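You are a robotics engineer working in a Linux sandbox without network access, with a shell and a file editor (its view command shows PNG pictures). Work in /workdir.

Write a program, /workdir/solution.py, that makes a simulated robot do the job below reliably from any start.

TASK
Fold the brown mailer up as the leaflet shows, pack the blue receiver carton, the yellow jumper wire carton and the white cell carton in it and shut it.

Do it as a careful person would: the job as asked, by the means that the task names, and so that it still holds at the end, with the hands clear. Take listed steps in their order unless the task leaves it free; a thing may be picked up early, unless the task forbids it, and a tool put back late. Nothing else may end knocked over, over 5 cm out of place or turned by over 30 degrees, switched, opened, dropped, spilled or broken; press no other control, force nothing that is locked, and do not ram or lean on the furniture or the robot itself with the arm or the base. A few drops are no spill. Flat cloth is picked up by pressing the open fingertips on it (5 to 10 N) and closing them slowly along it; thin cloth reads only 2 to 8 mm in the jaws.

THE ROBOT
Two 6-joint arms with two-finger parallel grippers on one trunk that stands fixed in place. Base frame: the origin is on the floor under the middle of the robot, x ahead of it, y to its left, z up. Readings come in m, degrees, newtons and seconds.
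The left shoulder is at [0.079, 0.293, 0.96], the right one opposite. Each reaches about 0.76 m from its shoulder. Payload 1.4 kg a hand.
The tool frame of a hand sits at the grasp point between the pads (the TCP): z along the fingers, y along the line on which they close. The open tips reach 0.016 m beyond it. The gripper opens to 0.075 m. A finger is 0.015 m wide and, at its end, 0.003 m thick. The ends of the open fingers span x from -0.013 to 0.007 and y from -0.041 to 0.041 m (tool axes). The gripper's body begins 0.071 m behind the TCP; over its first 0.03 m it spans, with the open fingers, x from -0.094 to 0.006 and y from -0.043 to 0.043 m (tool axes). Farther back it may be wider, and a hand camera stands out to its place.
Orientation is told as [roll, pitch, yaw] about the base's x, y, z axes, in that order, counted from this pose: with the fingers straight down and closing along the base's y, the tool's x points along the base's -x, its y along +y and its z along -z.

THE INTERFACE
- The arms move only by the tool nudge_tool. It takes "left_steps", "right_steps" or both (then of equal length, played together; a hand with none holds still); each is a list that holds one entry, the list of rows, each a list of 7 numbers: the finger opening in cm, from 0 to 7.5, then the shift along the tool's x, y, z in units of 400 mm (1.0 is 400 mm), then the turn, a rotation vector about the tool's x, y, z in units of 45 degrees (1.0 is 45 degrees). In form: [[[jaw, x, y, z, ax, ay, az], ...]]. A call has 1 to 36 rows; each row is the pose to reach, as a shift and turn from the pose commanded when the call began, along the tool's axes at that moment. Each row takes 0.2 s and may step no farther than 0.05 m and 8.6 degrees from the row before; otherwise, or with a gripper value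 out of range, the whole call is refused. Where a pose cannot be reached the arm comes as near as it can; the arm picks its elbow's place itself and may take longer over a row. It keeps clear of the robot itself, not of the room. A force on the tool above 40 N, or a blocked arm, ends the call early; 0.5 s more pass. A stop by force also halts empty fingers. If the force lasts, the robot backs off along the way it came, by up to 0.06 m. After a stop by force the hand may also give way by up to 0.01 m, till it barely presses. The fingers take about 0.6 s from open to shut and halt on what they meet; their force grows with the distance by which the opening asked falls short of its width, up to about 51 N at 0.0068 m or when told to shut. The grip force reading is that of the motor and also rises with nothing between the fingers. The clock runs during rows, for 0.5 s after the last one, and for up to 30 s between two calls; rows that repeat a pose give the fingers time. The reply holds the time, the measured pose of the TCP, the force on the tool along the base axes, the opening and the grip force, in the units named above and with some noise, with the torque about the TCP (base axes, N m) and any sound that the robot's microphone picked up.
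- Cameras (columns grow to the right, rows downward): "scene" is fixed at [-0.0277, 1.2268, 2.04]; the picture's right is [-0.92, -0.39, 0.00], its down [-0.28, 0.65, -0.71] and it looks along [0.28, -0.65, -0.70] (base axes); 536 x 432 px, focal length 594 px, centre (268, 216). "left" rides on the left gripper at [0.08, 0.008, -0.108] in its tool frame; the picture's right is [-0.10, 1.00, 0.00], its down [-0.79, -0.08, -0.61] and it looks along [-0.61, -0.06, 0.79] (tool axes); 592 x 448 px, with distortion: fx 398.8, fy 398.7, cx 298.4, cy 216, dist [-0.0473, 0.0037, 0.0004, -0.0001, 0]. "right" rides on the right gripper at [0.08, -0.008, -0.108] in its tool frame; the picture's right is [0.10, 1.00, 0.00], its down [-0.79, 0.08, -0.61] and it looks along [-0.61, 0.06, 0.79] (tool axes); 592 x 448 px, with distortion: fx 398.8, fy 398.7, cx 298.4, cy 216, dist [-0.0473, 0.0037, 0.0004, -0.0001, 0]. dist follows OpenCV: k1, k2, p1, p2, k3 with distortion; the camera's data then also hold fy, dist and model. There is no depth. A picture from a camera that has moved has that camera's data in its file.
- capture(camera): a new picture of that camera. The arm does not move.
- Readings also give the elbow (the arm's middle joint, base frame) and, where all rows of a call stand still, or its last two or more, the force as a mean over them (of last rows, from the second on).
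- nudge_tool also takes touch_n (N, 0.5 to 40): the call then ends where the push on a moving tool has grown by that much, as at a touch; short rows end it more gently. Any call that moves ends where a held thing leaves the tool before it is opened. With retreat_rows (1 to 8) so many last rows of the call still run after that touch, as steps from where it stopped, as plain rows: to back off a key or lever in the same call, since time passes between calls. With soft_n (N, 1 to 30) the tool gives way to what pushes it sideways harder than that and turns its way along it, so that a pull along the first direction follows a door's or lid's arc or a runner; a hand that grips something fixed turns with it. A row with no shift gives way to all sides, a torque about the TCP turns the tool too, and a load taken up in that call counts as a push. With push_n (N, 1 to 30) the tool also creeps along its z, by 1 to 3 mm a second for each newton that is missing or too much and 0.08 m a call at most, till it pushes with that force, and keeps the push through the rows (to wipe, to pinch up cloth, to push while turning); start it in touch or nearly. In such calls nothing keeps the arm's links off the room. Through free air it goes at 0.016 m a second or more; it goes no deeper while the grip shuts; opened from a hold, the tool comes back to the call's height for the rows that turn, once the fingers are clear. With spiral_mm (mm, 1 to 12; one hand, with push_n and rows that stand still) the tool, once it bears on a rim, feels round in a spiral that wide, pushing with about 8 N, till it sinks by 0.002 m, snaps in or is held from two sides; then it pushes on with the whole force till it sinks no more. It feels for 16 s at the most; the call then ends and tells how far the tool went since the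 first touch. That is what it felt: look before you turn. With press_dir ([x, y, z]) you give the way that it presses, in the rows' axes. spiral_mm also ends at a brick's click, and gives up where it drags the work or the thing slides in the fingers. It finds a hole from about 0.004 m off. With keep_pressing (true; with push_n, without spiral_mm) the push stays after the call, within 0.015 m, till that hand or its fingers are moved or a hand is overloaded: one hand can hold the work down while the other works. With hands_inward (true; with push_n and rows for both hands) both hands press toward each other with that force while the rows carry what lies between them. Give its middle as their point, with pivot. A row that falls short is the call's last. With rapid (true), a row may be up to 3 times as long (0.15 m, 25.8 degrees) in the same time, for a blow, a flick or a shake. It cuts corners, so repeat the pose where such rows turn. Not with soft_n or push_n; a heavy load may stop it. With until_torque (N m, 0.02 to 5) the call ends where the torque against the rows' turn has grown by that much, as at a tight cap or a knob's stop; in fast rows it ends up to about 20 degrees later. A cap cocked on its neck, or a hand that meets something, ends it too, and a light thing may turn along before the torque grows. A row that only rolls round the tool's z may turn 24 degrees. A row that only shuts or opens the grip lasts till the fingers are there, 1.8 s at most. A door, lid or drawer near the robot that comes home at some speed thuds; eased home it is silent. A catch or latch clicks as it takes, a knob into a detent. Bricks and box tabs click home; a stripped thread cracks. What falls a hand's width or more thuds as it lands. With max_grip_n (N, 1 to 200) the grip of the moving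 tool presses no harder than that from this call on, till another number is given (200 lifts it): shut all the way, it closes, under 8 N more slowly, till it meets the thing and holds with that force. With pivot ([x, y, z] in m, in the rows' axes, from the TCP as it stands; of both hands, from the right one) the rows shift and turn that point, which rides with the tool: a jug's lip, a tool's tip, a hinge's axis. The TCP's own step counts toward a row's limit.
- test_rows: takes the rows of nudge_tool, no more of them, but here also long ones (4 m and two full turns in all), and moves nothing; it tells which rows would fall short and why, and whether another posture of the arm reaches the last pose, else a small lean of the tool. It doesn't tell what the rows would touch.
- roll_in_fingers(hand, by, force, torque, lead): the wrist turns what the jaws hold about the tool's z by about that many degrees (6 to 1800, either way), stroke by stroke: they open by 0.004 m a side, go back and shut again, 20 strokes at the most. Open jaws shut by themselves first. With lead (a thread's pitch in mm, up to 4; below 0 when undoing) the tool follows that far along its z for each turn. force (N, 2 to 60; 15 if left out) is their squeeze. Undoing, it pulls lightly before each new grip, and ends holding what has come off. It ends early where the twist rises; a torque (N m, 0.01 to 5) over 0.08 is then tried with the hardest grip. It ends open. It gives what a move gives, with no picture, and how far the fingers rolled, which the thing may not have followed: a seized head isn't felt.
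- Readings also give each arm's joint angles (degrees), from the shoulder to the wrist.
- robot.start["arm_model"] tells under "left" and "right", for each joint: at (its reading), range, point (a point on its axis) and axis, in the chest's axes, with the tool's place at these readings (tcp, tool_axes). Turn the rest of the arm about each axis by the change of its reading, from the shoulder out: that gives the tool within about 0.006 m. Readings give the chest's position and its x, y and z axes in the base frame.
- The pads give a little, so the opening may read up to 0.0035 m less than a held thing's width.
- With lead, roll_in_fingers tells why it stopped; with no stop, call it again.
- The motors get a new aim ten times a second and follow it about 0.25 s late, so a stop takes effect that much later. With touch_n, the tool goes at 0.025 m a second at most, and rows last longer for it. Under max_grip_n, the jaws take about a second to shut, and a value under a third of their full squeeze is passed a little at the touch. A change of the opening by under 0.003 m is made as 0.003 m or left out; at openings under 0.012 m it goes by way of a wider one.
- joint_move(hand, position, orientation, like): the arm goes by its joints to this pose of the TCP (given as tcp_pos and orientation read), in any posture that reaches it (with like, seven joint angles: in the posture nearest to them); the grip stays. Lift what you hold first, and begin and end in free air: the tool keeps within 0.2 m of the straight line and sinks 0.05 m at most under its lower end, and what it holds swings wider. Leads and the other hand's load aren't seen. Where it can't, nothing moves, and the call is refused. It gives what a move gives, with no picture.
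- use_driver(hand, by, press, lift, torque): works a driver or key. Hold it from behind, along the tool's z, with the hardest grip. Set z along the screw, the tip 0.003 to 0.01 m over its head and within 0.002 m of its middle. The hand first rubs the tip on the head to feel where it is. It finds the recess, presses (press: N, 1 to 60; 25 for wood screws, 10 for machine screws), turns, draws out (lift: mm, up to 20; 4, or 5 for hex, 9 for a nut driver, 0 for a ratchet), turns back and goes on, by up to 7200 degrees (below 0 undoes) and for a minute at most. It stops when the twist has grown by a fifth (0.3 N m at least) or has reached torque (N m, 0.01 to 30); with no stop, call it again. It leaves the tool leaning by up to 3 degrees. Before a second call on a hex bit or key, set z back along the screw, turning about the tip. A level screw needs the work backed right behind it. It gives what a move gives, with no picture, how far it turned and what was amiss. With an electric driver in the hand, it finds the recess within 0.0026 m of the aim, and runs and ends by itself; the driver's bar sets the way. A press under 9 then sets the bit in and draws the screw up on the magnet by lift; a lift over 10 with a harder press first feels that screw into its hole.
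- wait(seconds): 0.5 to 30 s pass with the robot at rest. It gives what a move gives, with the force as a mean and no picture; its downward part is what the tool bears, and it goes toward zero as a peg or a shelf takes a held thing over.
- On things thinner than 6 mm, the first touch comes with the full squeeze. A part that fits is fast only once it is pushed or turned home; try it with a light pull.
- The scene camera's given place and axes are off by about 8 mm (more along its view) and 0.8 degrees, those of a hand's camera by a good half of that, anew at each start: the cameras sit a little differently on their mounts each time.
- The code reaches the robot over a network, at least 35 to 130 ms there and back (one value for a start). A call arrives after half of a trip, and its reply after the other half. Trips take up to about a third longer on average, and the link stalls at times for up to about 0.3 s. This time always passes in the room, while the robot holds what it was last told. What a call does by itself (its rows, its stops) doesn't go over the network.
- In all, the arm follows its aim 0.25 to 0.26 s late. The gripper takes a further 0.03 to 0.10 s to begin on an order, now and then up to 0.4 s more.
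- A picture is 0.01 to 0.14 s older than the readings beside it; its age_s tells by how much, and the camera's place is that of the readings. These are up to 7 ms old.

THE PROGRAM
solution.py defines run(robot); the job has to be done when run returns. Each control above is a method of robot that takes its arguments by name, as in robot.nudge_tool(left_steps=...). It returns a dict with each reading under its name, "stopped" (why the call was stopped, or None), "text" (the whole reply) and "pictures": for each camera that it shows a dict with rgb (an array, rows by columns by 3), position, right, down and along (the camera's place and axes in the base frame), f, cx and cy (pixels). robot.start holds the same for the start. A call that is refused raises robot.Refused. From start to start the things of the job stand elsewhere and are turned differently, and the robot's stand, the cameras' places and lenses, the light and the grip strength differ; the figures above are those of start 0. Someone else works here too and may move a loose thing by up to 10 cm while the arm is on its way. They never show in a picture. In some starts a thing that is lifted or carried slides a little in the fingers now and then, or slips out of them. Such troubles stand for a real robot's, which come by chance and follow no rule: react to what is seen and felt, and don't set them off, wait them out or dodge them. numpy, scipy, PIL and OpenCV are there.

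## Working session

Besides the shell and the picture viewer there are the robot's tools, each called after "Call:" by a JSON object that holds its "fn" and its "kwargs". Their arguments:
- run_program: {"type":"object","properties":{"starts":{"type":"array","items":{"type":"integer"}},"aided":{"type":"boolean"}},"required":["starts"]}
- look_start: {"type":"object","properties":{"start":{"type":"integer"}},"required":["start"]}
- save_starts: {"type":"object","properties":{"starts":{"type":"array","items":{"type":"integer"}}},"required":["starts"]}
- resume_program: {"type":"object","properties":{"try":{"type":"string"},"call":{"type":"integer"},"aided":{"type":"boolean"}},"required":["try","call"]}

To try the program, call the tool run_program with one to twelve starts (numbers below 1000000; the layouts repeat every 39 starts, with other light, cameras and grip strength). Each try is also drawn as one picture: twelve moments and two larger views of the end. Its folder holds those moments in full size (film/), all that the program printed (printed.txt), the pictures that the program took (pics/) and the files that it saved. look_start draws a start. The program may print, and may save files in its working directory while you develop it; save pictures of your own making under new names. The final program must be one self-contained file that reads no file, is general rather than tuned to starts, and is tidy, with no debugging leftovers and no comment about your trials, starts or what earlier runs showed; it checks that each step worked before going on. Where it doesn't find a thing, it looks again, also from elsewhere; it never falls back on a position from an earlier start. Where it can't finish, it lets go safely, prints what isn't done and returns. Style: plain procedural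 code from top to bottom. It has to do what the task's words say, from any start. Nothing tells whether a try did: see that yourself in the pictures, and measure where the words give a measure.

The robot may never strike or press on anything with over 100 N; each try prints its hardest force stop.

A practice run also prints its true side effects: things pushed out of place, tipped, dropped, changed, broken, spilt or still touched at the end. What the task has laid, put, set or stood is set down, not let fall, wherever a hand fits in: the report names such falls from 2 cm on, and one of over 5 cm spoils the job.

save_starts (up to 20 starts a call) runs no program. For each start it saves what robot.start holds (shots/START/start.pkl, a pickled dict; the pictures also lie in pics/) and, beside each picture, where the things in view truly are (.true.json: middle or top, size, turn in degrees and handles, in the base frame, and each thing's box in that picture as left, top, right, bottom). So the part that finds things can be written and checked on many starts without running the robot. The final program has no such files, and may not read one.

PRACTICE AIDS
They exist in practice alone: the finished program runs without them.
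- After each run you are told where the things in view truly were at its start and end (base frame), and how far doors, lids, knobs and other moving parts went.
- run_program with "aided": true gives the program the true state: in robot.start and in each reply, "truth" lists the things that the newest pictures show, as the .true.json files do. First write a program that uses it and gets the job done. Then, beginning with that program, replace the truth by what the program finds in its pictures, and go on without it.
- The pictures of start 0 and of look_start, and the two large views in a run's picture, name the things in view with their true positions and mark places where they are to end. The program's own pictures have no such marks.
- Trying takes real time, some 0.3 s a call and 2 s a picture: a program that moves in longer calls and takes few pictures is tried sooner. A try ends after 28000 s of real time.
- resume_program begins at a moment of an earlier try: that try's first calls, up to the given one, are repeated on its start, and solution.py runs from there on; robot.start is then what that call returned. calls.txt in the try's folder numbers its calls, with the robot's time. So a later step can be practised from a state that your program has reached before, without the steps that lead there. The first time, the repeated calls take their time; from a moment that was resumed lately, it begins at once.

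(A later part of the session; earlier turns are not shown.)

View /workdir/v/a.png

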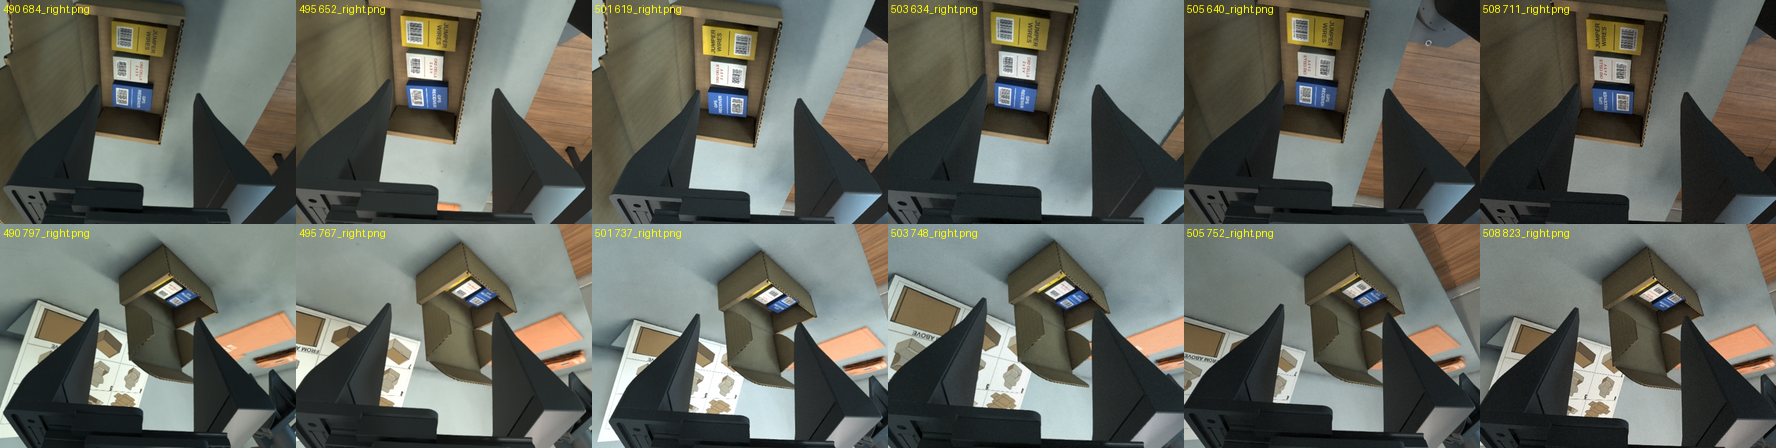

